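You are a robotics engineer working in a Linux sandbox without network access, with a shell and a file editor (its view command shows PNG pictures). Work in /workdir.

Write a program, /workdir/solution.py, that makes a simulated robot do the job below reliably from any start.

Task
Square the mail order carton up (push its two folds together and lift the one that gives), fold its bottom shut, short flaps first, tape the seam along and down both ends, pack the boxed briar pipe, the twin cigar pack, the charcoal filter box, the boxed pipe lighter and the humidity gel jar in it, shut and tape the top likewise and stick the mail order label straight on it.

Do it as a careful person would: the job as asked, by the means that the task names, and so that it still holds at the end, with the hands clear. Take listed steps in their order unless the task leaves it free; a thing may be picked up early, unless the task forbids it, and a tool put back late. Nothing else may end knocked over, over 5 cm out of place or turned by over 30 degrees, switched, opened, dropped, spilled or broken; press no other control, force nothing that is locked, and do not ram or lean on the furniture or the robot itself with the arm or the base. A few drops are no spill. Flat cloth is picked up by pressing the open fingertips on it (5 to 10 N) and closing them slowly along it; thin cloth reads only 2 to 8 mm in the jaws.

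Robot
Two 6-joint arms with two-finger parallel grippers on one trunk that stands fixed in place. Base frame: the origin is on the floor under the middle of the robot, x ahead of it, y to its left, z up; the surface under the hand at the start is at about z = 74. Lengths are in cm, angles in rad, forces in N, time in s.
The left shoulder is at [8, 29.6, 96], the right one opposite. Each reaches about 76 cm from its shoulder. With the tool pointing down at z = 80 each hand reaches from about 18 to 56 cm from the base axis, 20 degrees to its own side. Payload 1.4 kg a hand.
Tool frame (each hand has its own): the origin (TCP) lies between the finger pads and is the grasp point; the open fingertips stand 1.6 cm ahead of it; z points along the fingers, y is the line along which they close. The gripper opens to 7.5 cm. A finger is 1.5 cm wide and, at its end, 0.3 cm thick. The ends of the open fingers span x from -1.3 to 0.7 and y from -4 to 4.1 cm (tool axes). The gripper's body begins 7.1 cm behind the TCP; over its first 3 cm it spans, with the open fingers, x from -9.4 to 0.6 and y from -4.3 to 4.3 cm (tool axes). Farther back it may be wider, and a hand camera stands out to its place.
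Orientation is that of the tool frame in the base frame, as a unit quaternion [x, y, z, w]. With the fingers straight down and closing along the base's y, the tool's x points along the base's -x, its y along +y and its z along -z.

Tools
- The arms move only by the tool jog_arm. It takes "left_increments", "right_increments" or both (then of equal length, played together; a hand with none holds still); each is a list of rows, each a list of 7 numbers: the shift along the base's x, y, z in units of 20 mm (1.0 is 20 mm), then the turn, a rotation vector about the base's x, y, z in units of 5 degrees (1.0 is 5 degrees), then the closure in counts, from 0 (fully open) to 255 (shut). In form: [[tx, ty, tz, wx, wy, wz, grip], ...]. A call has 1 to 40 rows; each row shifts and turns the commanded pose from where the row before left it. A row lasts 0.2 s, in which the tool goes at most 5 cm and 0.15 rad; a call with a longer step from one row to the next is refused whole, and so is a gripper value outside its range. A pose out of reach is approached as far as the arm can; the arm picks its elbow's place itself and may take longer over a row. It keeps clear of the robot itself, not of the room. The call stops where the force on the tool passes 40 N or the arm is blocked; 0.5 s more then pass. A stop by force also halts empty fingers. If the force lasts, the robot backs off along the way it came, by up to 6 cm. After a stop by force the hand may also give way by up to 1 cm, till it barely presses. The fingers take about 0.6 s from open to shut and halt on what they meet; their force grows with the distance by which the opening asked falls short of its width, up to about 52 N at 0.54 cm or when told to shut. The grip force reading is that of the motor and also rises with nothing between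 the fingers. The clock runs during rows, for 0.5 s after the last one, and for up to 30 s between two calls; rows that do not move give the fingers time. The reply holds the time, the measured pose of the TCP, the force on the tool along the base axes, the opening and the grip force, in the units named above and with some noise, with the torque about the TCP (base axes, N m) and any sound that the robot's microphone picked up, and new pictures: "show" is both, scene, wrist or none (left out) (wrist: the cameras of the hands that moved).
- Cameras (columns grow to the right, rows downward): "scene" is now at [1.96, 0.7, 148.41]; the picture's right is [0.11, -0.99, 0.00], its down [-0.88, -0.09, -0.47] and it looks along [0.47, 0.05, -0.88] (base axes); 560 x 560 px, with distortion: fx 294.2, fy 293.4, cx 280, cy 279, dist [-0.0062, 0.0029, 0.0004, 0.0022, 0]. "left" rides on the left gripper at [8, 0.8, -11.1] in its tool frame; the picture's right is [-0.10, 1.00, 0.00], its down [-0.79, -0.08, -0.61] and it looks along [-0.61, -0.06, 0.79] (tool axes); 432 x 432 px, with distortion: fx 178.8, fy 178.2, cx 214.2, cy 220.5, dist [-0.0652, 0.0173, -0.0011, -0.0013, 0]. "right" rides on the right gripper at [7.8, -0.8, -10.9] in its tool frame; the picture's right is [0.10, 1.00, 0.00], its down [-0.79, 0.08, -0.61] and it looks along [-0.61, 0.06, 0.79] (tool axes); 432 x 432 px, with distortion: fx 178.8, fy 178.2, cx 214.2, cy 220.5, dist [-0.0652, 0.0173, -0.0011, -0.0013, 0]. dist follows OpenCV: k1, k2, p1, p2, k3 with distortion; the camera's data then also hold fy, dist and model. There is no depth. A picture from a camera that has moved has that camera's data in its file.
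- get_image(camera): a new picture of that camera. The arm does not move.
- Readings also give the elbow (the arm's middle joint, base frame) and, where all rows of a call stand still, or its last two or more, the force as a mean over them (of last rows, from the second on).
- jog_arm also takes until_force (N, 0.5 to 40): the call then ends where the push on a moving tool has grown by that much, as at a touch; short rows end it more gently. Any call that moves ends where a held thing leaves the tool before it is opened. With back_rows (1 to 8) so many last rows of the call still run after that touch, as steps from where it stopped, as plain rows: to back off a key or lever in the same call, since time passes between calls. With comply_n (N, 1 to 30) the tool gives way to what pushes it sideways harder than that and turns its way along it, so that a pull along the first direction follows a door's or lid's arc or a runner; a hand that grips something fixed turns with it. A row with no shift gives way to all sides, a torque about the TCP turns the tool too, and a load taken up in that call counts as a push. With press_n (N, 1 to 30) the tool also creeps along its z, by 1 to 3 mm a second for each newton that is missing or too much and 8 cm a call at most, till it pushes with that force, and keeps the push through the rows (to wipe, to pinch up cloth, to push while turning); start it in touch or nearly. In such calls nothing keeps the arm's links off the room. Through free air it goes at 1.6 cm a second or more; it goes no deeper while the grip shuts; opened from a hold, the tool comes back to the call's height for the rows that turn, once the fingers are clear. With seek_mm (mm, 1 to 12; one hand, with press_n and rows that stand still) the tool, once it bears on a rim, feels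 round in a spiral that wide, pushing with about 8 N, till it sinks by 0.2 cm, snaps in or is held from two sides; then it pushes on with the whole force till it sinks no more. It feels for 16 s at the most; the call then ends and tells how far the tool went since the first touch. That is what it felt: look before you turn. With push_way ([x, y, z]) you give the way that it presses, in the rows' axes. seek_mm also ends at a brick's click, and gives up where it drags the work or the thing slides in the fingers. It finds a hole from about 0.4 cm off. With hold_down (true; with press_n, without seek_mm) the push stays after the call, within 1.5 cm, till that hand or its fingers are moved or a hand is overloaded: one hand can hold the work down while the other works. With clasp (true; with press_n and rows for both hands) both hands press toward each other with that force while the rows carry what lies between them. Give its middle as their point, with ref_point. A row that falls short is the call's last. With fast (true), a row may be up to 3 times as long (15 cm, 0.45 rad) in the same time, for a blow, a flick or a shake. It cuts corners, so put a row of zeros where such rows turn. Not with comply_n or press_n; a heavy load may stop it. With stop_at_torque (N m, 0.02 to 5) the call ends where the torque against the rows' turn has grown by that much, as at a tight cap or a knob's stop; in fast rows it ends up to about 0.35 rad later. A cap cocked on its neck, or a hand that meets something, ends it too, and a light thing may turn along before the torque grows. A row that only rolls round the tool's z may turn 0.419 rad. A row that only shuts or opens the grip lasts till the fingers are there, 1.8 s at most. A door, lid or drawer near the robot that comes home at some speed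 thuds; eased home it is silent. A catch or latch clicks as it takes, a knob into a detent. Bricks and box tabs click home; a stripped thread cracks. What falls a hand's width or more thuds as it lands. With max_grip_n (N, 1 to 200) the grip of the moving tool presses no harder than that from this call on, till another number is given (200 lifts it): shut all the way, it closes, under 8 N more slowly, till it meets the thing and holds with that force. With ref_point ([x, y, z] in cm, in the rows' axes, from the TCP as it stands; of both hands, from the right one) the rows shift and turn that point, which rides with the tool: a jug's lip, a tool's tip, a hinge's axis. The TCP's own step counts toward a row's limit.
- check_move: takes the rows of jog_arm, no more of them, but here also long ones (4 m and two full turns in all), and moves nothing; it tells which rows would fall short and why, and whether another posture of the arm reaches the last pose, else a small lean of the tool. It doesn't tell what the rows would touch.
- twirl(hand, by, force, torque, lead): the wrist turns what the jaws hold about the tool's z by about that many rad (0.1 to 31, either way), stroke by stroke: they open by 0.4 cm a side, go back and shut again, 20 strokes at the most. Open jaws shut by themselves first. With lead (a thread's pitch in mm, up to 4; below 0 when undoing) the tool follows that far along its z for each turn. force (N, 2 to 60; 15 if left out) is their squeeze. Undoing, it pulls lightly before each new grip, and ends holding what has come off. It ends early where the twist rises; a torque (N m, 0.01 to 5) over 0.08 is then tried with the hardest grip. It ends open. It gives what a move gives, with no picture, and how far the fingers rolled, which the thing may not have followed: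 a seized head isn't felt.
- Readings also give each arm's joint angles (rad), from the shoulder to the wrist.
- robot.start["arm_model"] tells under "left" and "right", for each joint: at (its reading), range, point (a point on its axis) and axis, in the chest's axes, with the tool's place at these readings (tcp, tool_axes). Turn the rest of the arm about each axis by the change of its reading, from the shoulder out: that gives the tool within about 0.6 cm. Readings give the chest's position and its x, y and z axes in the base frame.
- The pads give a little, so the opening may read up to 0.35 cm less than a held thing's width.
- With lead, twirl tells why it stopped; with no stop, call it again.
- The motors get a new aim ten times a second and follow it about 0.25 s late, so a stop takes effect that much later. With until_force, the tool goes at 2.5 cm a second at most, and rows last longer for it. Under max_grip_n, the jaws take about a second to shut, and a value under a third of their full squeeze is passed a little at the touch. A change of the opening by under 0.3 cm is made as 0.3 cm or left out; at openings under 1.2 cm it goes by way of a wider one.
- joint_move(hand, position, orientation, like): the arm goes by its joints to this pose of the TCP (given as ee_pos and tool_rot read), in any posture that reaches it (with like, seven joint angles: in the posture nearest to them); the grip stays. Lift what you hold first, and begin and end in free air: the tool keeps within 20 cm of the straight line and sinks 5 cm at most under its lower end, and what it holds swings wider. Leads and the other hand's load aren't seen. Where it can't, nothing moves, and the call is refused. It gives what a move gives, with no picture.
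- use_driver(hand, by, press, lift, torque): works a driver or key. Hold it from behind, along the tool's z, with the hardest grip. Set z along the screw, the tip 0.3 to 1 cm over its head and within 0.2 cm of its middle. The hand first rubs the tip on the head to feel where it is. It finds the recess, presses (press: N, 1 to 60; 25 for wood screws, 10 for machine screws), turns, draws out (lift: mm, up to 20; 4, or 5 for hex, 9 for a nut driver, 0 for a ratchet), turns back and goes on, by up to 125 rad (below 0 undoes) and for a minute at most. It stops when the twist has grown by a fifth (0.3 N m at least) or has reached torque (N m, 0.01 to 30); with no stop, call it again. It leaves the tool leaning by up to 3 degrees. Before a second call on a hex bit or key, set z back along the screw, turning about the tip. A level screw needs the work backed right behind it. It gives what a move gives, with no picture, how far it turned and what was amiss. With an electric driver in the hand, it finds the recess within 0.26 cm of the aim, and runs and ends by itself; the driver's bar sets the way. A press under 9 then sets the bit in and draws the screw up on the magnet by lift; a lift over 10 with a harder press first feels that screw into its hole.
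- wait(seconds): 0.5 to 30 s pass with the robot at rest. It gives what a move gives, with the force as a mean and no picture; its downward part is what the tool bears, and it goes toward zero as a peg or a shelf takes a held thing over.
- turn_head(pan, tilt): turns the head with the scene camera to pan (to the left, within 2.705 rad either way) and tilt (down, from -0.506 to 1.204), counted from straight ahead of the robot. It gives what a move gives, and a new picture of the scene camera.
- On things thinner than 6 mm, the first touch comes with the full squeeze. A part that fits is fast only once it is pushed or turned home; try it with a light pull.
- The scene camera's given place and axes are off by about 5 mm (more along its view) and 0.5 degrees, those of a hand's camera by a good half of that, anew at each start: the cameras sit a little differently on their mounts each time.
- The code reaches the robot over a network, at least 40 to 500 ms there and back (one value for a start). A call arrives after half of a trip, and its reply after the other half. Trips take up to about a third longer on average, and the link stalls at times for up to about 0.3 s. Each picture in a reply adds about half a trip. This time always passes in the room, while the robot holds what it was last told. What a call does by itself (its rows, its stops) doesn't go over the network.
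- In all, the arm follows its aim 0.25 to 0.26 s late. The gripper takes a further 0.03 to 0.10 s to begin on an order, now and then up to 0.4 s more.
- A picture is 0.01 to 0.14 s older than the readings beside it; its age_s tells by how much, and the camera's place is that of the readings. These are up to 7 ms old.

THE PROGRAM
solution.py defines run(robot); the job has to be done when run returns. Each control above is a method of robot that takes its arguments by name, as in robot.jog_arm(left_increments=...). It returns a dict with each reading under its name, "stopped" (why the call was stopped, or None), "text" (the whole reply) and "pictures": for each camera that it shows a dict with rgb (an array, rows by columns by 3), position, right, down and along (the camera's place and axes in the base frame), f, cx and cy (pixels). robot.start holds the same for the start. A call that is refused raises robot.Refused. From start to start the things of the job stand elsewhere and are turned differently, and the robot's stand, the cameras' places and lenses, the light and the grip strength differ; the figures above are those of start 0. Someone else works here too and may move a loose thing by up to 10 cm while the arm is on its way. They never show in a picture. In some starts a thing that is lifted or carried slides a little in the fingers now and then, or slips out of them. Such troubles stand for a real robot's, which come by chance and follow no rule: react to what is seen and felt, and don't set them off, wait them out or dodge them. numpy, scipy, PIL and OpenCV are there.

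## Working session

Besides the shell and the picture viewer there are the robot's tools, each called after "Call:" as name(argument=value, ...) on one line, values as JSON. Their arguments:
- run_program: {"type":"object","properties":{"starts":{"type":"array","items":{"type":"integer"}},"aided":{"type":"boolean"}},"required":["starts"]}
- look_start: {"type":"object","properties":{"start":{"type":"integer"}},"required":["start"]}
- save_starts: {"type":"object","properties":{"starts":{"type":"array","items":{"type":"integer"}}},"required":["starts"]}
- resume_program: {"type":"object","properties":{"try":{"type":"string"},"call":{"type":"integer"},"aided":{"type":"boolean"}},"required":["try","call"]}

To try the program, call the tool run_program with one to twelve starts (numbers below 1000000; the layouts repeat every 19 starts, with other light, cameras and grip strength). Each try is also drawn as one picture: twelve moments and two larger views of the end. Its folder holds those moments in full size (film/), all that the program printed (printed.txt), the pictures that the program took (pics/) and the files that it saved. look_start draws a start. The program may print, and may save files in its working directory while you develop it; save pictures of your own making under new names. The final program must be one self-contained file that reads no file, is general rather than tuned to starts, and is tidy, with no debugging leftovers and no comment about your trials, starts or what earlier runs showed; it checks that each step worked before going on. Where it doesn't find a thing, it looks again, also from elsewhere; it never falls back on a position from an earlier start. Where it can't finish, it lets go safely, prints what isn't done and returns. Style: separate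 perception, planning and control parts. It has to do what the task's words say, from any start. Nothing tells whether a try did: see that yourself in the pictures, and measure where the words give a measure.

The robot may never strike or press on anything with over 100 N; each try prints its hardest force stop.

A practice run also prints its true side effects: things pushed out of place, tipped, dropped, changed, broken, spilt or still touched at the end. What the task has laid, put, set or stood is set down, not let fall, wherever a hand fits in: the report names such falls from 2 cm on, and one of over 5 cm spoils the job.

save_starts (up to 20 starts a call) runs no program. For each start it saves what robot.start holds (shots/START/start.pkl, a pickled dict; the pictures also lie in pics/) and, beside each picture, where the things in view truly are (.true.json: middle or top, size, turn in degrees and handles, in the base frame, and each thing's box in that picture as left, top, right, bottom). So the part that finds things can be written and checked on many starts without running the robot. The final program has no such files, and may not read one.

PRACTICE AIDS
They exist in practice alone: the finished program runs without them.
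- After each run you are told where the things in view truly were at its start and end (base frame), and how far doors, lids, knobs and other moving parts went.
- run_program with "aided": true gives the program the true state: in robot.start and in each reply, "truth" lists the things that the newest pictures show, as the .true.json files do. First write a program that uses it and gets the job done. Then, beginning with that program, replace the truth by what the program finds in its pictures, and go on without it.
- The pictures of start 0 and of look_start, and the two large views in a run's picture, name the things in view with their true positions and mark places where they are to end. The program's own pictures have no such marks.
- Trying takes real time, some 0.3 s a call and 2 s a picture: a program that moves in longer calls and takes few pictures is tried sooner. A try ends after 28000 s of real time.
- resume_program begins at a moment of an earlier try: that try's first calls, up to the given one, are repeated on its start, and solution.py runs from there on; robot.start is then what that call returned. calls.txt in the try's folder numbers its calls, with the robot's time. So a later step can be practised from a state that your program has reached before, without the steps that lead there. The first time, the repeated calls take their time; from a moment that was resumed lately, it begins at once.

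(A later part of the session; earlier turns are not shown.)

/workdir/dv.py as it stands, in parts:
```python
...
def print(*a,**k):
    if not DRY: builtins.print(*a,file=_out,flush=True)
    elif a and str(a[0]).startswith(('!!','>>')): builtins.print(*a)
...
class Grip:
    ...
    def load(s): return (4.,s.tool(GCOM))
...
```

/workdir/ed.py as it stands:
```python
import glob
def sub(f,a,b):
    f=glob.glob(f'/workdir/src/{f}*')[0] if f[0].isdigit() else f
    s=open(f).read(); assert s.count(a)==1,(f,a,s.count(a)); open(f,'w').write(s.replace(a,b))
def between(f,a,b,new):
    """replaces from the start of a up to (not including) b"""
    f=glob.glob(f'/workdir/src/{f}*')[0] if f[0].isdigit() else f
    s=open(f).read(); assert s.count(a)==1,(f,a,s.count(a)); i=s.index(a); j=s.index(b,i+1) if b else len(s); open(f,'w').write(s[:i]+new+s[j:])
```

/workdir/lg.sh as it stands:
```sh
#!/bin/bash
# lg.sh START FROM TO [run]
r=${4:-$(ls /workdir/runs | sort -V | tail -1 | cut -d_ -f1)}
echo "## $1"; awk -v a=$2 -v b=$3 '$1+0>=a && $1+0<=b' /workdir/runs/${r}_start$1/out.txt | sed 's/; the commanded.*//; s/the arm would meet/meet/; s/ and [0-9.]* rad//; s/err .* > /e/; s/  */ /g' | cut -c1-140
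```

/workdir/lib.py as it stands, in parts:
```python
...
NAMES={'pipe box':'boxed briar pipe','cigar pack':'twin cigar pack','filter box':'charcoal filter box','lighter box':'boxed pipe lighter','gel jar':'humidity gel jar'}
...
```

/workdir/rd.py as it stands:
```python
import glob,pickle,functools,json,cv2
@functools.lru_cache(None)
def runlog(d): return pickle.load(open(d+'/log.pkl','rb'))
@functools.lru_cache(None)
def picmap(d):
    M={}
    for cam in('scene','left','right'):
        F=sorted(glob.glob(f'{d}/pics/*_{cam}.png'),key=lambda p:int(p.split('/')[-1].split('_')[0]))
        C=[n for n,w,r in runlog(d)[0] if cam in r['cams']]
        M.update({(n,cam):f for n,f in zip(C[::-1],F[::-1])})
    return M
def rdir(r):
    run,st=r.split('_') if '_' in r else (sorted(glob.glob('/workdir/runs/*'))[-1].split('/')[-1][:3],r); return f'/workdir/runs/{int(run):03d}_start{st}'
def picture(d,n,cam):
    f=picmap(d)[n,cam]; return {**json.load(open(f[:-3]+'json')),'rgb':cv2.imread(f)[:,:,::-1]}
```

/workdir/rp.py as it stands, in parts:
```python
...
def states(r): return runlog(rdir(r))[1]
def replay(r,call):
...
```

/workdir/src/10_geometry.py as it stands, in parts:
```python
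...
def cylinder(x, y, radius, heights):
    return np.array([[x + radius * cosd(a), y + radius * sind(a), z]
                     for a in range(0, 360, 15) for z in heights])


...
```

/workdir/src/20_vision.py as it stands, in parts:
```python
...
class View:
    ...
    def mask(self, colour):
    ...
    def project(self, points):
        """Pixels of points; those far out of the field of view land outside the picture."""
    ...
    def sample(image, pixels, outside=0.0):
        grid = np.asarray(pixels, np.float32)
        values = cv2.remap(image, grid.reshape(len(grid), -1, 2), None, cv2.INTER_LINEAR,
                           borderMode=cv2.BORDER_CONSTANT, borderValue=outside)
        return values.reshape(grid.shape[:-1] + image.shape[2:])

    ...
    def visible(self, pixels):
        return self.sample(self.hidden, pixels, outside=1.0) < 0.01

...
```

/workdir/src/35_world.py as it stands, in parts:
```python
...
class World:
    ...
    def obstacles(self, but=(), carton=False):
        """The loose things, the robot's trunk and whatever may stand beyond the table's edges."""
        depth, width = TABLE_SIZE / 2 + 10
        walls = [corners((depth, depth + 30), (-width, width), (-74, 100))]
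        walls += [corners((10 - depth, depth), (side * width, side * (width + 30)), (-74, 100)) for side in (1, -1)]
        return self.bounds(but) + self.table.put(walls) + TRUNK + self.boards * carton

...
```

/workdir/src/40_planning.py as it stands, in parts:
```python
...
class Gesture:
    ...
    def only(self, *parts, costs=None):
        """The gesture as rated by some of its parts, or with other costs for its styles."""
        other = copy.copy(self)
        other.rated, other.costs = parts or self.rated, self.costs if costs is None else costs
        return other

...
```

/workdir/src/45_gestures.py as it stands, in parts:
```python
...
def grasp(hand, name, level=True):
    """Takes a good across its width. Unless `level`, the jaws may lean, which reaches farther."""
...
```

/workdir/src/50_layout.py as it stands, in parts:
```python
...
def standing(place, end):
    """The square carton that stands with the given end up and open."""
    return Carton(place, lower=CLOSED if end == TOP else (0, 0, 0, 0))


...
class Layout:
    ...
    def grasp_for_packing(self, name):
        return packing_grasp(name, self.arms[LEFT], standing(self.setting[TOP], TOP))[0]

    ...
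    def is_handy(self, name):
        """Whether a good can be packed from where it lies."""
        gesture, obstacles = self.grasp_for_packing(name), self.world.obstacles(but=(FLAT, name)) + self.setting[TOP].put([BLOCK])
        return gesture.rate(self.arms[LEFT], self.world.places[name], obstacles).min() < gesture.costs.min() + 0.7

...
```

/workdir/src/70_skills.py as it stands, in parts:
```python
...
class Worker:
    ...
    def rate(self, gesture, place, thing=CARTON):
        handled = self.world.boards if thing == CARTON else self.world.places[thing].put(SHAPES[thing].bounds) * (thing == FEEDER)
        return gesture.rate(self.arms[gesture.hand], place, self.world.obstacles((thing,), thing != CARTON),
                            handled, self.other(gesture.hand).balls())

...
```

```bash
cd /workdir && cat src/20_vision.py src/25_things.py; cat tconf.py rp.py tsurv.py
```

```text
# ======================================================================================
# Perception: pictures and outline fitting
# ======================================================================================

# Ranges of hue, saturation and brightness, with the table's white as 1.
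COLOURS = {
    "card": ((18, 48), (0.27, 1), (0.06, 9)),
    "red": ((-20, 14), (0.42, 1), (0.07, 9)),
    "gun": ((-20, 44), (0.5, 1), (0.15, 9)),
    "yellow": ((45, 66), (0.55, 1), (0.25, 9)),
    "green": ((68, 160), (0.25, 1), (0.06, 9)),
    "blue": ((205, 240), (0.15, 1), (0.12, 9)),
    "cream": ((-20, 62), (0.06, 0.6), (0.3, 9)),
    "ivory": ((-20, 62), (0.065, 0.31), (0.3, 9)),
    "dark": ((-60, 300), (0, 0.55), (0, 0.58)),
    "white": ((-60, 300), (0, 0.2), (0.58, 9)),
}

LETTERED = "red", "green", "blue", "yellow", "ivory"


class View:
    """A picture, balanced to the white of the room, with the camera that took it."""

    def __init__(self, picture):
        self.position = np.array(picture["position"], float)
        self.axes = frame(np.array(picture["along"], float), np.array(picture["right"], float))
        self.focal = np.array([picture["f"], picture.get("fy", picture["f"])], float)
        self.centre = np.array([picture["cx"], picture["cy"]], float)
        self.distortion = np.array(picture.get("dist", np.zeros(5)), float)
        rgb = np.asarray(picture["rgb"], np.float32)
        self.rgb = (rgb / self.white_of(rgb)).astype(np.float32)
        self.light = self.rgb ** 2.2
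        self.hsv = cv2.cvtColor(cv2.GaussianBlur(self.rgb, (0, 0), 0.6), cv2.COLOR_RGB2HSV)
        self.hidden = np.zeros(rgb.shape[:2], np.float32)
        self.masks = {}

    @staticmethod
    def white_of(rgb):
        pixels = rgb[::3, ::3].reshape(-1, 3) + 1
        level = pixels.mean(1)
        tint = np.log(pixels / level[:, None])
        bright = (level > np.percentile(level, 60)) & (pixels.max(1) < 255)
        cast = ZERO
        for radius in (0.25, 0.1, 0.05):
            near = bright & (norm(tint - cast) < radius)
            cast = np.median(tint[near], 0) if near.any() else cast
        return np.exp(cast + (0.012, 0, -0.012)) * np.percentile(level, 92)

    def seen_from(self, position, axes):
        other = copy.copy(self)
        other.position, other.axes = position, axes
        return other

    def mask(self, colour):
        if colour not in self.masks:
            hue = (self.hsv[..., 0] + 60) % 360 - 60
            inside = np.ones(hue.shape, bool)
            for values, (low, high) in zip((hue, self.hsv[..., 1], self.hsv[..., 2]), COLOURS[colour]):
                inside &= (values >= low) & (values <= high)
            letters = int(0.45 * self.focal[0] / max(self.position[2] - TABLE_Z, 15)) * (colour in LETTERED)
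            self.masks[colour] = cv2.morphologyEx(np.float32(inside), cv2.MORPH_CLOSE, np.ones((2 * letters + 1,) * 2))
        return self.masks[colour]

    def project(self, points):
        """Pixels of points; those far out of the field of view land outside the picture."""
        local = (points - self.position) @ self.axes
        depth = np.maximum(local[..., 2], 0.5 * norm(local[..., :2]) + 1e-6)
        x, y = local[..., 0] / depth, local[..., 1] / depth
        k1, k2, p1, p2, k3 = self.distortion
        r = x * x + y * y
        gain = 1 + r * (k1 + r * (k2 + r * k3))
        bent = np.stack([x * gain + 2 * p1 * x * y + p2 * (r + 2 * x * x),
                         y * gain + 2 * p2 * x * y + p1 * (r + 2 * y * y)], -1)
        return bent * self.focal + self.centre

    def on_level(self, pixels, z):
        """Where the rays through pixels meet the height z."""
        flat = (np.asarray(pixels, float).reshape(-1, 1, 2) - self.centre) / self.focal
        flat = cv2.undistortPoints(flat, np.eye(3), self.distortion).reshape(-1, 2)
        rays = np.c_[flat, np.ones(len(flat))] @ self.axes.T
        return self.position + rays * (z - self.position[2]) / np.minimum(rays[:, 2:], -1e-3)

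    @staticmethod
    def sample(image, pixels, outside=0.0):
        grid = np.asarray(pixels, np.float32)
        values = cv2.remap(image, grid.reshape(len(grid), -1, 2), None, cv2.INTER_LINEAR,
                           borderMode=cv2.BORDER_CONSTANT, borderValue=outside)
        return values.reshape(grid.shape[:-1] + image.shape[2:])

    def silhouette(self, solids, border=0):
        image = np.zeros_like(self.hidden)
        for solid in solids:
            cv2.fillConvexPoly(image, cv2.convexHull(np.int32(8 * self.project(solid))), 1, shift=3)
        return cv2.dilate(image, np.ones((2 * border + 1,) * 2))

    def without(self, solids, border=0):
        """The view with all that lies behind the solids marked as hidden."""
        other = copy.copy(self)
        other.hidden = np.maximum(self.hidden, self.silhouette(solids, border))
        return other

    def without_clutter(self, boxes, thing, colour):
        """Hides the boxes that stand before a thing, and of those behind it what has its colour."""
        rays = np.linspace(self.position, np.vstack(thing), 70)[:-2]
        other = self.without([box for box in boxes if gaps(rays, [box]).min() < 1 and box[:, 2].max() > TABLE_Z + 2])
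        alike = self.silhouette(boxes) * self.mask(colour) * (1 - self.silhouette(thing, 2))
        other.hidden = np.maximum(other.hidden, cv2.dilate(alike, np.ones((5, 5))))
        return other

    def without_balls(self, centres, radii):
        rays = centres - self.position
        front = (rays @ self.axes[:, 2] > 1) & (norm(rays) > 1.3 * radii)
        ring = cylinder(0, 0, 1, (0,))[::2]
        return self.without([self.position + ray + radius * ring @ frame(ray, self.axes[:, 0]).T
                             for ray, radius in zip(rays[front], radii[front])], 2)

    def visible(self, pixels):
        return self.sample(self.hidden, pixels, outside=1.0) < 0.01

    def share(self, colour, points):
        """The share of the visible points that show a colour; NaN if few are visible."""
        pixels = self.project(points)
        seen = self.visible(pixels)
        return float(self.sample(self.mask(colour), pixels)[seen].mean()) if seen.mean() > 0.3 else np.nan


class Outline:
    """Points on the silhouette of convex solids, matched to the edges of a colour in a view."""

    def __init__(self, view, solids, colour, reach):
        self.first, self.second, self.part = self.trace(view, solids)
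        self.count = 0
        self.normals = self.targets = np.zeros((0, 2))
        if len(self.part):
            self.match(view, solids, colour, reach)

    @staticmethod
    def trace(view, solids):
        def flatten(points):
            rays = points - view.position
            return rays[:, :2] / np.maximum(-rays[:, 2:], 0.5)

        vertices = np.vstack(solids)
        flat = flatten(vertices)
        first, second, part, hulls, offset = [], [], [], [], 0
        for solid in solids:
            hull = offset + cv2.convexHull(flat[offset:offset + len(solid)].astype(np.float32),
                                           returnPoints=False)[:, 0]
            offset += len(solid)
            hulls.append(flat[hull])
            for i, j in zip(hull, np.roll(hull, -1)):
                length = norm(vertices[i] - vertices[j])
                count = int(np.clip(length / 0.8 + 0.5, 0, 60))
                first += [i] * count
                second += [j] * count
                part += list((np.arange(count) + 0.5) / max(count, 1))
        first, second, part = np.array(first, int), np.array(second, int), np.array(part)[:, None]
        along = flat[second] - flat[first] + 1e-9
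        beside = flatten(vertices[first] * (1 - part) + vertices[second] * part)
        free = np.ones(len(part), bool)
        for step in (0.004, 0.02):
            probes = beside + step * unit(along[:, ::-1] * (1, -1))
            for hull in hulls[:len(hulls) * (len(hulls) > 1)]:
                edges, rays = np.roll(hull, -1, 0) - hull, probes[:, None] - hull
                free &= ~(edges[:, 0] * rays[..., 1] > edges[:, 1] * rays[..., 0]).all(1)
        return first[free], second[free], part[free]

    def pixels(self, view, solids, shift=0.0):
        vertices, part = np.vstack(solids), self.part + shift
        return view.project(vertices[self.first] * (1 - part) + vertices[self.second] * part)

    def match(self, view, solids, colour, reach):
        pixels = self.pixels(view, solids)
        along = unit(self.pixels(view, solids, 1e-3) - pixels + 1e-12)
        normals = along[:, ::-1] * (-1, 1)
        steps = np.arange(-reach - 3, reach + 3.1, 0.5)
        lines = pixels[:, None] + steps[:, None] * normals[:, None]
        shades = sum(view.sample(view.light, lines + k * along[:, None]) for k in (-1, 0, 1)) / 3
        inside, seen = view.sample(view.mask(colour), lines), view.visible(lines)

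        def at(values, k):
            return values[:, 6 + k:len(steps) - 6 + k]

        def slope(k):
            return norm(at(shades, k + 1) + at(shades, k + 2) - at(shades, k - 1) - at(shades, k - 2))

        before, peak, after = slope(-1), slope(0), slope(1)
        border = np.maximum(at(inside, -3), at(inside, -5)) * (1 - at(inside, 5))
        score = np.sqrt(peak) * (border > 0.5) * (peak >= before) * (peak >= after)
        score *= at(seen, -5) * at(seen, 5) * np.exp(-0.5 * (steps[6:-6] / reach) ** 2)
        best = np.arange(len(pixels)), score.argmax(1)
        fine = 0.25 * (after - before)[best] / ((2 * peak - after - before)[best] + 1e-6)
        found = score[best] > 0.3
        self.count = int(view.visible(pixels).sum())
        self.targets = (pixels + (steps[6:-6][best[1]] + fine)[:, None] * normals)[found]
        self.normals = normals[found]
        self.first, self.second, self.part = self.first[found], self.second[found], self.part[found]

    def misses(self, view, solids):
        return ((self.pixels(view, solids) - self.targets) * self.normals).sum(1)


@dataclass
class Fit:
    values: np.ndarray
    support: float
    spread: np.ndarray


def fit_outlines(model, guess, doubt, reaches=(12, 8, 5, 3, 2, 2), prior=None):
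    """Fits the values of model(values) -> [(view, solids, colour)] to the views' edges.

    The fit's support is the share of the visible outline that lies on an edge.
    """
    values, doubt = np.array(guess, float), np.array(doubt, float)
    prior = values.copy() if prior is None else prior
    for reach in reaches:
        outlines = [Outline(*term, reach) for term in model(values)]

        def misses(trial):
            return np.concatenate([line.misses(*term[:2]) for line, term in zip(outlines, model(trial))])

        miss = misses(values)
        slopes = np.stack([(misses(values + step) - miss) / 1e-3 for step in 1e-3 * np.diag(doubt)], 1)
        change, scale = np.zeros(len(values)), max(0.25 * reach, 0.5)
        for widen in (3, 2, 1.5, 1, 1):
            weights = 1 / (1 + ((miss + slopes @ change) / (scale * widen)) ** 2) ** 2 / (2 * scale) ** 2
            normal = slopes.T @ (slopes * weights[:, None]) + np.eye(len(values))
            change = -np.linalg.solve(normal, slopes.T @ (weights * miss) + (values - prior) / doubt)
        values += change * doubt
    hits = (np.abs(misses(values)) < 1.2).sum()
    return Fit(values, hits / max(sum(line.count for line in outlines), 12),
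               np.sqrt(np.diag(np.linalg.inv(normal))) * doubt)


# ======================================================================================
# Perception: the things of the job
# ======================================================================================

LENGTH, WIDTH, WALL, FLAP, BOARD = 25.0, 17.0, 10.1, 8.6, 0.35
TABLE_SIZE, TABLE_RIM = np.array([70.0, 130.0]), 1.4
LABEL_LENGTH, LABEL_WIDTH, FEEDER_HEIGHT = 11.4, 7.6, 7.5
PLATE = corners((-20, 15), (-42, 42), (87.5, 89))
TRUNK = [corners((-20, 16.5), (-43, 43), (70, 90)), corners((-7, -0.3), (-3.5, 3.5), (90, 150)),
         corners((1, 11), (25, 35), (90, 98)), corners((1, 11), (-35, -25), (90, 98))]
TABLE_TOP = corners(*[(-half, half) for half in TABLE_SIZE / 2 - TABLE_RIM], (0,))
LABEL = corners((-LABEL_LENGTH / 2, LABEL_LENGTH / 2), (-LABEL_WIDTH / 2, LABEL_WIDTH / 2), (0,))
PIPE, CIGARS, FILTERS, LIGHTER, JAR = GOODS = "pipe box", "cigar pack", "filter box", "lighter box", "gel jar"
FLAT, GUN, FEEDER, LEAFLET = "flat carton", "tape gun", "label feeder", "leaflet"


def tube_solids(shear=90.0, upper=(0, 0, 0, 0), lower=(0, 0, 0, 0)):
    """The carton's boards about its middle, the tube along z and the long walls along y.

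    The flaps' bends are listed for the near, right, far and left wall.
    """
    skew = WIDTH / 2 * np.array([sind(shear), -cosd(shear), 0])
    folds = [LENGTH / 2 * a * Y + b * skew for a, b in ((1, -1), (-1, -1), (-1, 1), (1, 1))]
    solids = []
    for k in range(4):
        start, end = folds[k], folds[(k + 1) % 4]
        along, length = unit(end - start), norm(end - start)
        out = np.array([along[1], -along[0], 0])
        solids.append(start + corners((0, length), (0, BOARD), (-WALL / 2, WALL / 2)) @ [along, out, Z])
        for up, bend in ((Z, upper[k]), (-Z, lower[k])):
            hinge = start + BOARD / 2 * out + (WALL / 2 - 0.4 * (k % 2)) * up
            axes = [along, cosd(bend) * out + sind(bend) * up, cosd(bend) * up - sind(bend) * out]
            solids.append(hinge + corners((0.3, length - 0.3), (-BOARD / 2, BOARD / 2), (0, FLAP)) @ axes)
    return solids


def lying_solids(shear, upper=(0, 0, 0, 0), lower=(0, 0, 0, 0)):
    """The carton lying on its near wall, about that wall's middle, its upper flaps toward -x."""
    lift = np.array([0, -WIDTH / 2 * cosd(shear), BOARD + WIDTH / 2 * sind(shear)])
    return [solid @ rot_y(-90).T + lift for solid in tube_solids(shear, upper, lower)]


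def probes(xs, ys, zs, gap=1.0):
    """Points on a box's top, and pairs of points round it of which one shows what is beside it."""
    def spread(span, inset):
        return np.linspace(span[0] + inset, span[1] - inset, 5)

    ring = [(x, y) for x in spread(xs, gap) for y in (ys[0] - gap, ys[1] + gap)]
    ring += [(x, y) for y in spread(ys, gap) for x in (xs[0] - gap, xs[1] + gap)]
    return (corners(spread(xs, gap / 2), spread(ys, gap / 2), zs[1:]),
            np.array([[(x, y, z) for z in zs] for x, y in ring]))


@dataclass
class Shape:
    """How a thing looks: solids of one colour, its bounds and the probes that find it."""
    colour: str
    solids: list
    bounds: list
    inside: np.ndarray
    outside: np.ndarray
    period: float = 360.0
    step: float = 1.0

    @property
    def size(self):
        return np.ptp(np.vstack(self.bounds), axis=0)

    @classmethod
    def box(cls, colour, length, width, height, **changes):
        spans = (-length / 2, length / 2), (-width / 2, width / 2), (0, height)
        return replace(cls(colour, [corners(*spans)], [corners(*spans)], *probes(*spans), 180.0), **changes)

    @classmethod
    def flat_carton(cls):
        spans = (-13.6, 13.6), (-LENGTH / 2 - WIDTH, LENGTH / 2), (0, 1.2)
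        sheets = list(np.reshape(lying_solids(2.2), (4, -1, 3)))
        return cls("card", sheets, [corners(*spans)], *probes(*spans, gap=2.0), 180.0, 2.0)

    @classmethod
    def gun(cls):
        handle = (-15.3, -3.6), (-2.65, -0.65), (1.4, 4.4)
        bounds = [corners(*handle), corners((-1.8, 9), (-4.5, 6.3), (0, 5.8)), corners((9, 15.4), (-6.3, -2), (0, 5.8))]
        inside, outside = probes(*handle, gap=1.4)
        return cls("gun", [cylinder(3.6, 0.9, 5.4, (0.5, 5.3)), corners(*handle)], bounds,
                   np.vstack([inside, cylinder(3.6, 0.9, 4.6, (5.3,))]),
                   np.vstack([outside, cylinder(3.6, 0.9, 6.6, (0, 5.3)).reshape(-1, 2, 3)]))

    @classmethod
    def feeder(cls):
        """About the middle of the label, which hangs over the feeder's front."""
        body = (-2.3, 8.5), (-5.8, 5.8), (0, FEEDER_HEIGHT)
        margins = np.vstack([corners((0, 2, 4, 6), (-4.8, 4.8), body[2][1:]), corners((7,), (-4, 0, 4), body[2][1:])])
        paper = corners((-1, 1, 3, 4.8), (-3, 0, 3), body[2][1:] * 2).reshape(-1, 2, 3)
        return cls("dark", [corners(*body)], [corners((-5.7, 8.5), (-6, 6), body[2])], margins,
                   np.vstack([paper, probes(*body, gap=1.5)[1]]), 180.0)

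    @classmethod
    def leaflet(cls):
        """It leans back and shows three rows of brown drawings."""
        drawings = [(23, y) for y in (15.5, 5.2, -5.2, -15.5)] + [(14, y) for y in (15.3, 5, -5)] + [(6.5, 10), (6.5, -10)]
        blanks = [(up, y) for up in (23, 14) for y in (10.3, 0, -10.3)] + [(14, -15.5), (6, 0), (6, 18), (6, -18)]
        blanks += [(19, y) for y in (15.5, 5.2, -5.2, -15.5)] + [(10, 12), (10, -12), (0.5, 10), (0.5, -10)]

        def on_face(spots):
            return np.array([[(up * sind(25) - 9.6, y + aside, up * cosd(25)) for aside in (-1, 1)] for up, y in spots])

        sheet = corners((0, 6), (-21, 21), (0, 29.5)) @ rot_y(25).T - 9.6 * X
        return cls("cream", [sheet[:4]], [sheet], on_face(drawings).reshape(-1, 3), on_face(blanks), 45.0)


SHAPES = {
    FLAT: Shape.flat_carton(),
    GUN: Shape.gun(),
    FEEDER: Shape.feeder(),
    PIPE: Shape.box("green", 14.0, 4.8, 3.8),
    JAR: Shape.box("yellow", 4.9, 4.9, 3.9, solids=[cylinder(0, 0, 2.45, (2.9, 3.9))], period=10.0),
    FILTERS: Shape.box("blue", 7.0, 4.5, 3.5),
    LIGHTER: Shape.box("red", 6.5, 4.2, 2.8),
    LEAFLET: Shape.leaflet(),
    CIGARS: Shape.box("ivory", 14.0, 4.4, 2.6),
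}


def outline_terms(view, name, place):
    terms = [(view, place.put(SHAPES[name].solids), SHAPES[name].colour)]
    return terms + [(view, place.put([LABEL + FEEDER_HEIGHT * Z]), "white")] * (name == FEEDER)


def find_table(view):
    """The table by its white top and its thin wooden rim."""
    def boxed(image, grow):
        return cv2.boxFilter(image, -1, tuple(int(size) + grow for size in TABLE_SIZE[::-1]), normalize=False,
                             borderType=cv2.BORDER_CONSTANT)

    xs, ys = np.meshgrid(np.arange(-20, 125.0), np.arange(-125, 125.0), indexing="ij")
    guesses = []
    for yaw in np.arange(-60, 60, 1.5):
        points = np.stack([xs, ys, 0 * xs + TABLE_Z], -1) @ rot_z(yaw).T
        pixels = view.project(points)
        wood, white = (view.sample(view.mask(colour) * (1 - view.hidden), pixels) for colour in ("cream", "white"))
        rim = cv2.morphologyEx(wood, cv2.MORPH_TOPHAT, np.ones((5, 5))) * cv2.dilate(white, np.ones((5, 5)))
        scores = boxed(rim, 3) - boxed(rim, -5) + 0.03 * boxed(white, -3)
        guesses.append((scores.max(), *points.reshape(-1, 3)[scores.argmax(), :2], yaw))
    fit = fit_outlines(lambda values: [(view, Place(*values).put([TABLE_TOP]), "white")], max(guesses)[1:], (3, 3, 3))
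    return Place(*fit.values) if fit.support > 0.35 else None


def find_thing(view, name, table, known=(), near=None):
    """The rough place of a thing. Searches the table, or the surroundings of `near`, but not what the known solids cover."""
    shape = SHAPES[name]
    free = 1 - view.without(known).hidden
    evidence = (2 * view.mask(shape.colour) - 1) * free - 0.3 * (1 - free)
    spots, = table.put([corners(*(np.arange(-half, half, shape.step) for half in TABLE_SIZE / 2 - 2), (0,))])
    if near is not None:
        spots = spots[norm(spots - near.at()) < 16] + (near.z - TABLE_Z) * Z

    def seen(points, yaw):
        places = spots[:, None] + points.reshape(-1, 3) @ rot_z(yaw).T
        return view.sample(evidence, view.project(places), -0.3).reshape(len(spots), *points.shape[:-1])

    spots = spots[np.argsort(-seen(shape.inside, table.yaw).mean(1))[:400]]
    yaws = table.yaw + np.arange(-shape.period / 2, shape.period / 2, 7.5)
    scores = np.array([seen(shape.inside, yaw).mean(1) - seen(shape.outside, yaw).min(2).mean(1) for yaw in yaws]) / 2
    turned, spot = np.unravel_index(scores.argmax(), scores.shape)
    return Place(*spots[spot, :2], yaws[turned], spots[spot, 2]) if scores.max() > 0.35 else None


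def fit_thing(views, name, guess, others):
    """The place of a thing that lies within about 2 cm of the guess, among other boxes."""
    shape = SHAPES[name]
    views = [view.without_clutter(others, guess.put(shape.bounds), shape.colour) for view in views]
    widest = min(2 * view.focal[0] / norm(view.position - guess.at()) for view in views)
    fit = fit_outlines(lambda values: [term for view in views for term in outline_terms(view, name, Place(*values, guess.z))],
                       [*guess], (2, 2, 15), [reach for reach in (18, 13, 9) if reach < widest] + [6, 4, 3, 2, 2])
    place = Place(*fit.values, guess.z)
    coloured = name in GOODS and any(view.share(shape.colour, *place.put([shape.inside])) > 0.85 for view in views)
    return place if fit.support > (0.2 if coloured else 0.45) and fit.spread[:2].max() < 0.6 else None


from rp import *
from multiprocessing import Pool
def one(r):
  o=[]; last=None
  for s in states(r):
    if s[1]!='confirm': continue
    job,views,a,T=replay(r,s[0]); w=job.world; n=a[0]
    if last==(n,w.places[n].z): continue
    last=n,w.places[n].z
    t=T.get({**NAMES,GUN:'red tape gun',FEEDER:'label'}.get(n)); ok=w.confirm(views,n); p=w.places[n]
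    e=np.round([p.x-t['centre'][0],p.y-t['centre'][1]],1) if t else np.zeros(2)
    if not ok or norm(e)>.55 or n==CIGARS or p.z>74: o.append(f'{s[0]}{n[:3]}{int(ok)}{e}')
  return re.sub(' +',' ',r+' '+' '.join(o))
with Pool(2) as P: print('\n'.join(P.map(one,sys.argv[1:])))
"""replay of perception states"""
import lib,sys
from lib import *
from rd import *
def states(r): return runlog(rdir(r))[1]
def replay(r,call):
    d=rdir(r); n,kind,nv,a,st=[s for s in runlog(d)[1] if s[0]==call][0]; D=pickle.loads(st); H=D.pop('hands')
    for h,x in H.items(): x.arm.shift=x.arm.shoulder-Arm(h).shoulder
    job=Job.__new__(Job); job.__dict__.update(D); b=job.body=Body.__new__(Body); b.hands,b.left,b.right=H,H[LEFT],H[RIGHT]
    L={k:x for k,w,x in runlog(d)[0]}; cams=[(k,L[k]['cams'][0]) for k in range(n-nv+1,n+1)]
    class R:
        def get_image(s,camera): return {'pictures':{camera:picture(d,[k for k,c in cams if c==camera][0],camera)}}
    b.robot=R(); return job,job.look(*[c for k,c in cams[1:]]),a,tru(L[cams[0][0]])
"""first survey on all saved scenes"""
from tfind import *
from multiprocessing import Pool
def one(k):
    d=D[k]; L=pickle.load(open(f'runs/05{5+(k>9)}_start{k}/log.pkl','rb'))[2]
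    V=View(d['pic']); campose(V,scene(d['T']),[.5,.5,.7,.5,.5,.5]); V=V.without([PLATE],3)
    for h in SIDE: c,r=Arm(h).balls(jq(L,h),7.5); V=V.without_balls(c,r+1.5)
    w=World(); m=w.survey(V,SHAPES); P=truthplaces(d['T'])
    return f'{k} {m} '+' '.join(f'{n[:3]}{e:.1f}' for n in w.places if n in P and n!=LEAFLET for e in [norm(w.places[n].at()-P[n].at())] if e>.35)
with Pool(2) as P: print(' | '.join(P.map(one,list(D))))
```

```bash
cd /workdir && grep yellow src_072/20_vision.py | head -1; cat > t.py <<'EOF'
from rp import *
from multiprocessing import Pool
def one(r):
  o=[]
  for s in states(r):
    if s[1]!='confirm' or s[3][0]!=JAR: continue
    job,views,a,T=replay(r,s[0]); t=T.get(NAMES[JAR])
    if not t: continue
    P=np.vstack([cylinder(*t['centre'][:2],rr,(t['centre'][2]+2,)) for rr in(1.5,1.9)])
    x=f'{s[0]}'
    for v in views:
        px=v.project(P); h=v.sample(v.hsv,px)[v.visible(px)]; h=h[h[:,1]>.4]
        if len(h)>10: x+=' h%.0f-%.0f s%.2f v%.2f'%(*np.percentile(h[:,0],(15,85)),np.percentile(h[:,1],25),np.percentile(h[:,2],25))
        c=v.hsv[(v.mask('card')>0)&(v.hsv[...,0]<41)&(v.hsv[...,2]>.25)]; x+=' (c%.0f %.2f);'%(np.median(c[:,0]),np.percentile(c[:,1],90))
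    o=[x]
  return r+' '+' '.join(o)
with Pool(2) as P: print('\n'.join(P.map(one,sys.argv[1:])))
EOF
export OMP_NUM_THREADS=1; python3 t.py $(ls -d runs/072_* runs/069_* | sed 's/runs.//;s/start//')
```

```text
    "yellow": ((45, 66), (0.5, 1), (0.45, 9)),
069_12 315 h48-49 s0.72 v0.90 (c32 0.56); h49-51 s0.72 v1.09 (c32 0.58);
069_6 365 h44-48 s0.65 v0.79 (c32 0.51); h48-50 s0.68 v0.88 (c31 0.59);
072_0 286 h49-50 s0.72 v0.98 (c31 0.53); h49-51 s0.68 v0.96 (c32 0.59);
072_1 287 h47-48 s0.68 v0.84 (c32 0.52); h48-49 s0.70 v0.93 (c31 0.58);
072_10 38 (c35 0.48); h47-50 s0.75 v0.68 (c35 0.60);
072_11 269 h49-50 s0.72 v0.95 (c31 0.52); h50-51 s0.58 v0.96 (c32 0.53);
072_13 274 h47-48 s0.73 v1.02 (c31 0.49); h48-49 s0.66 v0.93 (c32 0.50);
072_14 266 (c31 0.50); h49-50 s0.74 v0.94 (c32 0.52);
072_16 318 (c32 0.55); h47-49 s0.74 v0.92 (c32 0.54);
072_17 388 (c32 0.53); h46-48 s0.79 v0.71 (c34 0.44);
072_5 315 (c32 0.51); h47-49 s0.75 v0.87 (c32 0.58);
072_7 318 h47-49 s0.72 v0.90 (c30 0.52); h48-50 s0.69 v0.94 (c31 0.55);
072_8 333 (c32 0.49); h49-52 s0.59 v0.95 (c33 0.54);
072_9 269 (c32 0.52); h49-50 s0.67 v1.00 (c33 0.52);
```

```bash
cd /workdir && export OMP_NUM_THREADS=1; python3 - <<'EOF'
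from ed import *
sub('20','''((45, 66), (0.55, 1), (0.25, 9))''','''((41, 66), (0.52, 1), (0.35, 9))''')
EOF
python3 tsurv.py; python3 tconf.py 072_13 072_17 069_6 072_8 072_11; grep -n "jar" runs/072_13/out.txt runs/072_start13/out.txt 2>/dev/null | cut -c1-140
```

```text
0 []  | 1 []  | 2 [] gel0.5 | 3 []  | 4 []  | 5 ['tape gun'] lab0.4 | 6 []  | 7 [] gel0.5 | 8 []  | 9 []  | 10 []  | 11 [] tap0.4 cig0.4 | 12 []  | 13 []  | 14 []  | 15 ['tape gun']  | 16 []  | 17 ['tape gun', 'label feeder']  | 18 [] tap0.7
072_13 22cig1[-0.1 -0.3] 218cig1[-0.1 -0.1]
072_17 91cig1[ 0.1 -0.2] 122pip1[0.5 0.2] 284tap1[-0.7 -0.5] 350cig1[ 0.2 -0. ]
069_6 97cig1[1.5 0.1] 323cig1[-0.2 0.4] 478tap1[ 0.3 -0.5] 522lab1[0.6 0.4]
072_8 22gel0[-9.3 -1.9] 43cig1[-0.3 0. ] 100fil1[0.4 0.6] 293cig1[-0.3 0.3]
072_11 230cig1[-0. 0.4]
runs/072_start13/out.txt:209:254 ===== 8 pack the gel jar
runs/072_start13/out.txt:211:257   CONFIRM gel jar 0 (25.6,32.7,-4.9) gel(0.0,-0.1,0.0)
runs/072_start13/out.txt:213:262   CONFIRM gel jar 0 (25.6,32.6,-5.0) gel(0.0,-0.2,0.0)
runs/072_start13/out.txt:215:267   CONFIRM gel jar 0 (25.7,32.7,-4.9) gel(0.1,-0.1,0.0)
runs/072_start13/out.txt:216:269 PRINT Trouble: the gel jar is not where it was seen.
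runs/072_start13/out.txt:220:274   CONFIRM gel jar 1 (25.1,33.0,-3.2) gel(-0.5,0.2,0.0)
```

```bash
cd /workdir && export OMP_NUM_THREADS=1; cat tstage.py twhy.py tplan.py; python3 tdry.py '[10,13]' 1.2
```

```text
"""top view of the layouts after make_room: tstage.py '[ks]'"""
from tdry import *
def one(k):
    j=DJ(k); t=time.time(); before=dict(j.world.places); j.lay_out(); t1=time.time()-t
    for f in j.steps()['make room'][1:]: f()
    w,L=j.world,j.layout; S=2.4; im=np.full((int(85*S),int(160*S),3),255,np.uint8)
    px=lambda P:np.int32(np.c_[80-P[:,1],100-P[:,0]]*S)
    def poly(B,c,fill=0):
        for b in B: (cv2.fillConvexPoly(im,cv2.convexHull(px(b)),c) if fill else cv2.polylines(im,[cv2.convexHull(px(b))],True,c))
    B=np.vstack(L.busy); B=B[B[:,2]-B[:,3]<TABLE_Z+5]
    for b in B: cv2.circle(im,tuple(map(int,px(b[None])[0])),int(b[3]*S)+1,(225,225,225),-1)
    poly(w.table.put([TABLE_TOP]),(0,0,0)); C={PIPE:(0,150,0),CIGARS:(200,160,100),FILTERS:(0,0,220),LIGHTER:(220,0,0),JAR:(220,200,0)}
    for n,p in before.items(): poly(p.put(SHAPES[n].bounds),C.get(n,(90,90,90)))
    for n in GOODS: poly(w.places[n].put(SHAPES[n].bounds),C[n],1)
    [poly(p.put(SHAPES[n].bounds),(0,0,0)) for n,p in L.berths.items()]
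    poly(L.opening.put(SHAPES[FLAT].bounds),(255,0,255)); poly(L.setting[TOP].put([BLOCK]),(0,200,200)); poly(L.taping[TOP].put([BLOCK]),(255,128,0))
    print(k,'%.0f %.0fs'%(t1,time.time()-t),' '.join(j.body.o),'|',*(f'{n[0]}:{L.hindrance(n,[w.places[n]])[0]:.1f}{"" if L.is_handy(n) else "U"}' for n in GOODS),flush=True)
    return caption(im,str(k))
if __name__=='__main__':
    with Pool(2) as P: grid(P.map(one,eval(sys.argv[1]),1),4)
from tplan import *
from tgap import NM
def why(g,place,w,but,n=4):
    A=arms[g.hand]; obs=w.obstacles(but); c=g.rate(A,place,obs)
    for i in np.argsort(c)[:n]:
        J,re_=g.postures(A,[place],[i]); C,r=A.balls(J[0,0],0); o=[]
        for nm,B in [('trunk',TRUNK)]+[(k,p.put(SHAPES[k].bounds)) for k,p in w.places.items() if k not in but]:
            G=gaps(C,B)-r; a,b=np.unravel_index(G.argmin(),G.shape)
            if G.min()<1.5: o.append(f'{nm}:{NM[b] if b<len(NM) else b}@{a}={G.min():.1f}')
        print(f'  {c[i]:.1f}',*g.styles[i].values(),f'reach {re_[0,0]:.1f}',*o)
if __name__=='__main__':
  for k in(17,6,11,12,1):
    w=world(k)
    for h in SIDE: print(k,h); why(push_fold(h).only('enter','land'),w.places[FLAT],w,(FLAT,*GOODS),1+2*(k in(17,6) and h==RIGHT))
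from tfind import *
import os
def world(k):
    if not os.path.exists('worlds.pkl'):
        o={}
        for j,d in D.items():
            V=View(d['pic']).without([PLATE],3); w=World(); w.survey(V,SHAPES); P=truthplaces(d['T']); P.pop(LEAFLET,0); w.places.update(P); o[j]=(tuple(w.table),{n:tuple(p) for n,p in w.places.items()}); print(j,set(SHAPES)-set(w.places))
        pickle.dump(o,open('worlds.pkl','wb'))
    t,P=pickle.load(open('worlds.pkl','rb'))[k]; w=World(); w.table=Place(*t); w.places={n:Place(*p) for n,p in P.items()}; return w
arms={h:Arm(h) for h in SIDE}
def chart(G,H,yaws,xs=range(48,30,-3),ys=range(8,-26,-3)):
    for x in xs:
        print(x,' | '.join(''.join((lambda c:'#' if c>3 else '+' if c>=.95 else str(int(c*10)))(sum((g.postures(arms[g.hand],[Place(x,y,yaw,74+H)],range(len(g.ways)))[1][0]).min() for g in G)) for y in ys) for yaw in yaws))
if __name__=='__main__':
    world(0)
    for H in(18.7,10.3):
        print('fold',H,(0,10,20,30,40)); chart([hold_far_flap(),fold_short_flap(LEFT,140),fold_short_flap(RIGHT,140),pinch_near_flap(),bridge_short_flaps(),draw_far_flap()],H,(0,10,20,30,40))
        print('tape',H,(30,40,50,60,70)); chart([pinch_near_flap().only('rest','leave'),press_long_flaps(),run_tape(gun_grip())],H,(30,40,50,60,70))
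    print('tongs'); chart([tongs(h) for h in SIDE],0,(10,30,40,50,60))
13 41s (46,8,-5) (34,-14,0) (34,-14,10) (42,-10,58) (40,-4,30) (34,2,15) (40,-12,15) (46,-10,55) pL peel_labe371r=1.4 [38, 38, 0]
10 41s (46,-6,0) (44,-10,5) (42,-20,0) (48,-12,55) (50,-2,-10) (46,4,0) (44,-20,10) (48,-10,58) cL lR lL pR pL cL fold_left204r=5.2 tR pack349l=2.1 pack349l=2.5 draw_near82l=3.0 rake draw_near82l=2.6 rake draw_near82l=2.1 rake draw_near82l=1.9 rake pack349l=3.9 peel_labe371r=1.2 [25, 30, 0] tR
```

```bash
cd /workdir && export OMP_NUM_THREADS=1; sed -i 's/S=2.4;/S=float(os.environ.get("S",2.4));/' tstage.py; S=6 python3 tstage.py '[10]'
```

```text
10 14 22s cL lR lL pR pL cL | p:0.0 c:0.0 f:0.3 l:0.0U g:0.0
(510, 960, 3)
```

View /workdir/v/a.png

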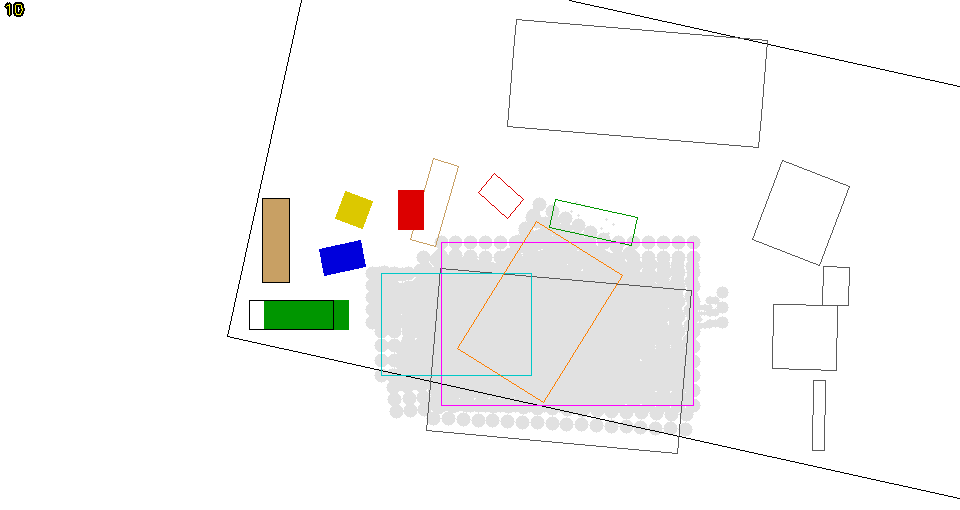

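```bash
cd /workdir && export OMP_NUM_THREADS=1; sed -n 349p src/80_job.py; cat > t.py <<'EOF'
from lib import *
n,d,hands=pickle.load(open(glob.glob('runs/076_start10/ck4_*')[0],'rb'))
L=d['layout']; w=d['world']; A=hands[LEFT].arm
for pl in (L.setting[TOP],L.folding[TOP]):
  w.carton=standing(pl,TOP); P=dict(w.places); print(pl)
  for name in SLOTS:
    g=L.grasp_for_packing(name); r=g.rate(A,w.places[name],w.obstacles((name,),True))
    print(name,np.round([*w.places[name]]),'slot %.1f pick %.1f'%(g.costs.min(),r.min()),g.styles[r.argmin()],L.is_handy(name),'%.1f'%grasp(LEFT, name, level=False).only("enter").rate(A,w.places[name],w.obstacles((name,),True)).min()); del w.places[name]
  w.places=P
EOF
python3 t.py; ./lg.sh 10 15 160 072 | grep -E "plan|PRINT|SURVEY|layout"
```

```text
        style = self.pick(name, gesture)
Place(x=np.int64(46), y=np.int64(4), yaw=0, z=74.0)
cigar pack [59. 34.  0.] slot 2.6 pick 3.1 {'tilt': -30, 'shift': -4, 'roll': 0, 'yaw': 0} True 0.2
pipe box [68. 26.  0.] slot 0.2 pick 0.3 {'tilt': -42, 'shift': 2, 'roll': 0, 'yaw': 0} True 0.2
gel jar [ 67.  17. -10.] slot 0.7 pick 0.7 {'tilt': -42, 'shift': 0, 'roll': 0, 'yaw': 330} True 0.2
filter box [ 48.  36. -89.] slot 2.7 pick 2.7 {'tilt': 10, 'shift': 0, 'roll': 0, 'yaw': 0} True 0.0
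lighter box [ 64.   7. -30.] slot 0.2 pick 14.1 {'tilt': -30, 'shift': 0, 'roll': 0, 'yaw': 0} False 2.5
Place(x=np.int64(44), y=np.int64(-24), yaw=10, z=74.0)
cigar pack [59. 34.  0.] slot 2.6 pick 3.1 {'tilt': -30, 'shift': -4, 'roll': 0, 'yaw': 0} True 0.2
pipe box [68. 26.  0.] slot 0.2 pick 0.3 {'tilt': -42, 'shift': 2, 'roll': 0, 'yaw': 0} True 0.2
gel jar [ 67.  17. -10.] slot 0.7 pick 0.7 {'tilt': -42, 'shift': 0, 'roll': 0, 'yaw': 0} True 0.2
filter box [ 48.  36. -89.] slot 2.7 pick 2.7 {'tilt': 10, 'shift': 0, 'roll': 0, 'yaw': 0} True 0.0
lighter box [ 64.   7. -30.] slot 0.2 pick 12.1 {'tilt': -30, 'shift': 0, 'roll': 0, 'yaw': 0} False 0.2
19 plan stage79 l 0.1 10 0 0 180
35 plan stage79 l 0.2 -42 0 0 330
51 plan stage79 l 0.4 -42 -4 0 0
67 plan stage73 r 0.9 -42 0 -18 0
82 plan stage79 l 1.0 -42 0 0 0
99 plan stage73 r 0.3 20 0 10 0
104 plan stage73 r 0.5 0 0 18 0
119 plan stage79 l 0.9 -42 2 0 0
135 layout (44.0,4.0,-5.0) (42.0,-10.0,0.0) (42.0,-20.0,0.0) (48.0,-12.0,52.0) (50.0,-14.0,10.0) (46.0,4.0,0.0) (44.0,-24.0,10.0) (48.0,-10.
135 plan bring_to_o95 l 0.0 0 15 0 0
136 plan bring_to_o95 r 0.0 0 15 0 0
144 PRINT Trouble: the flat carton is not in its place.
145 plan bring_to_o95 l 0.0 0 15 0 0
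146 plan bring_to_o95 r 0.0 0 15 0 0
154 plan crack_fold126 l 0.0 0 0 45 0
155 plan crack_fold126 r 0.0 0 0 35 0
```

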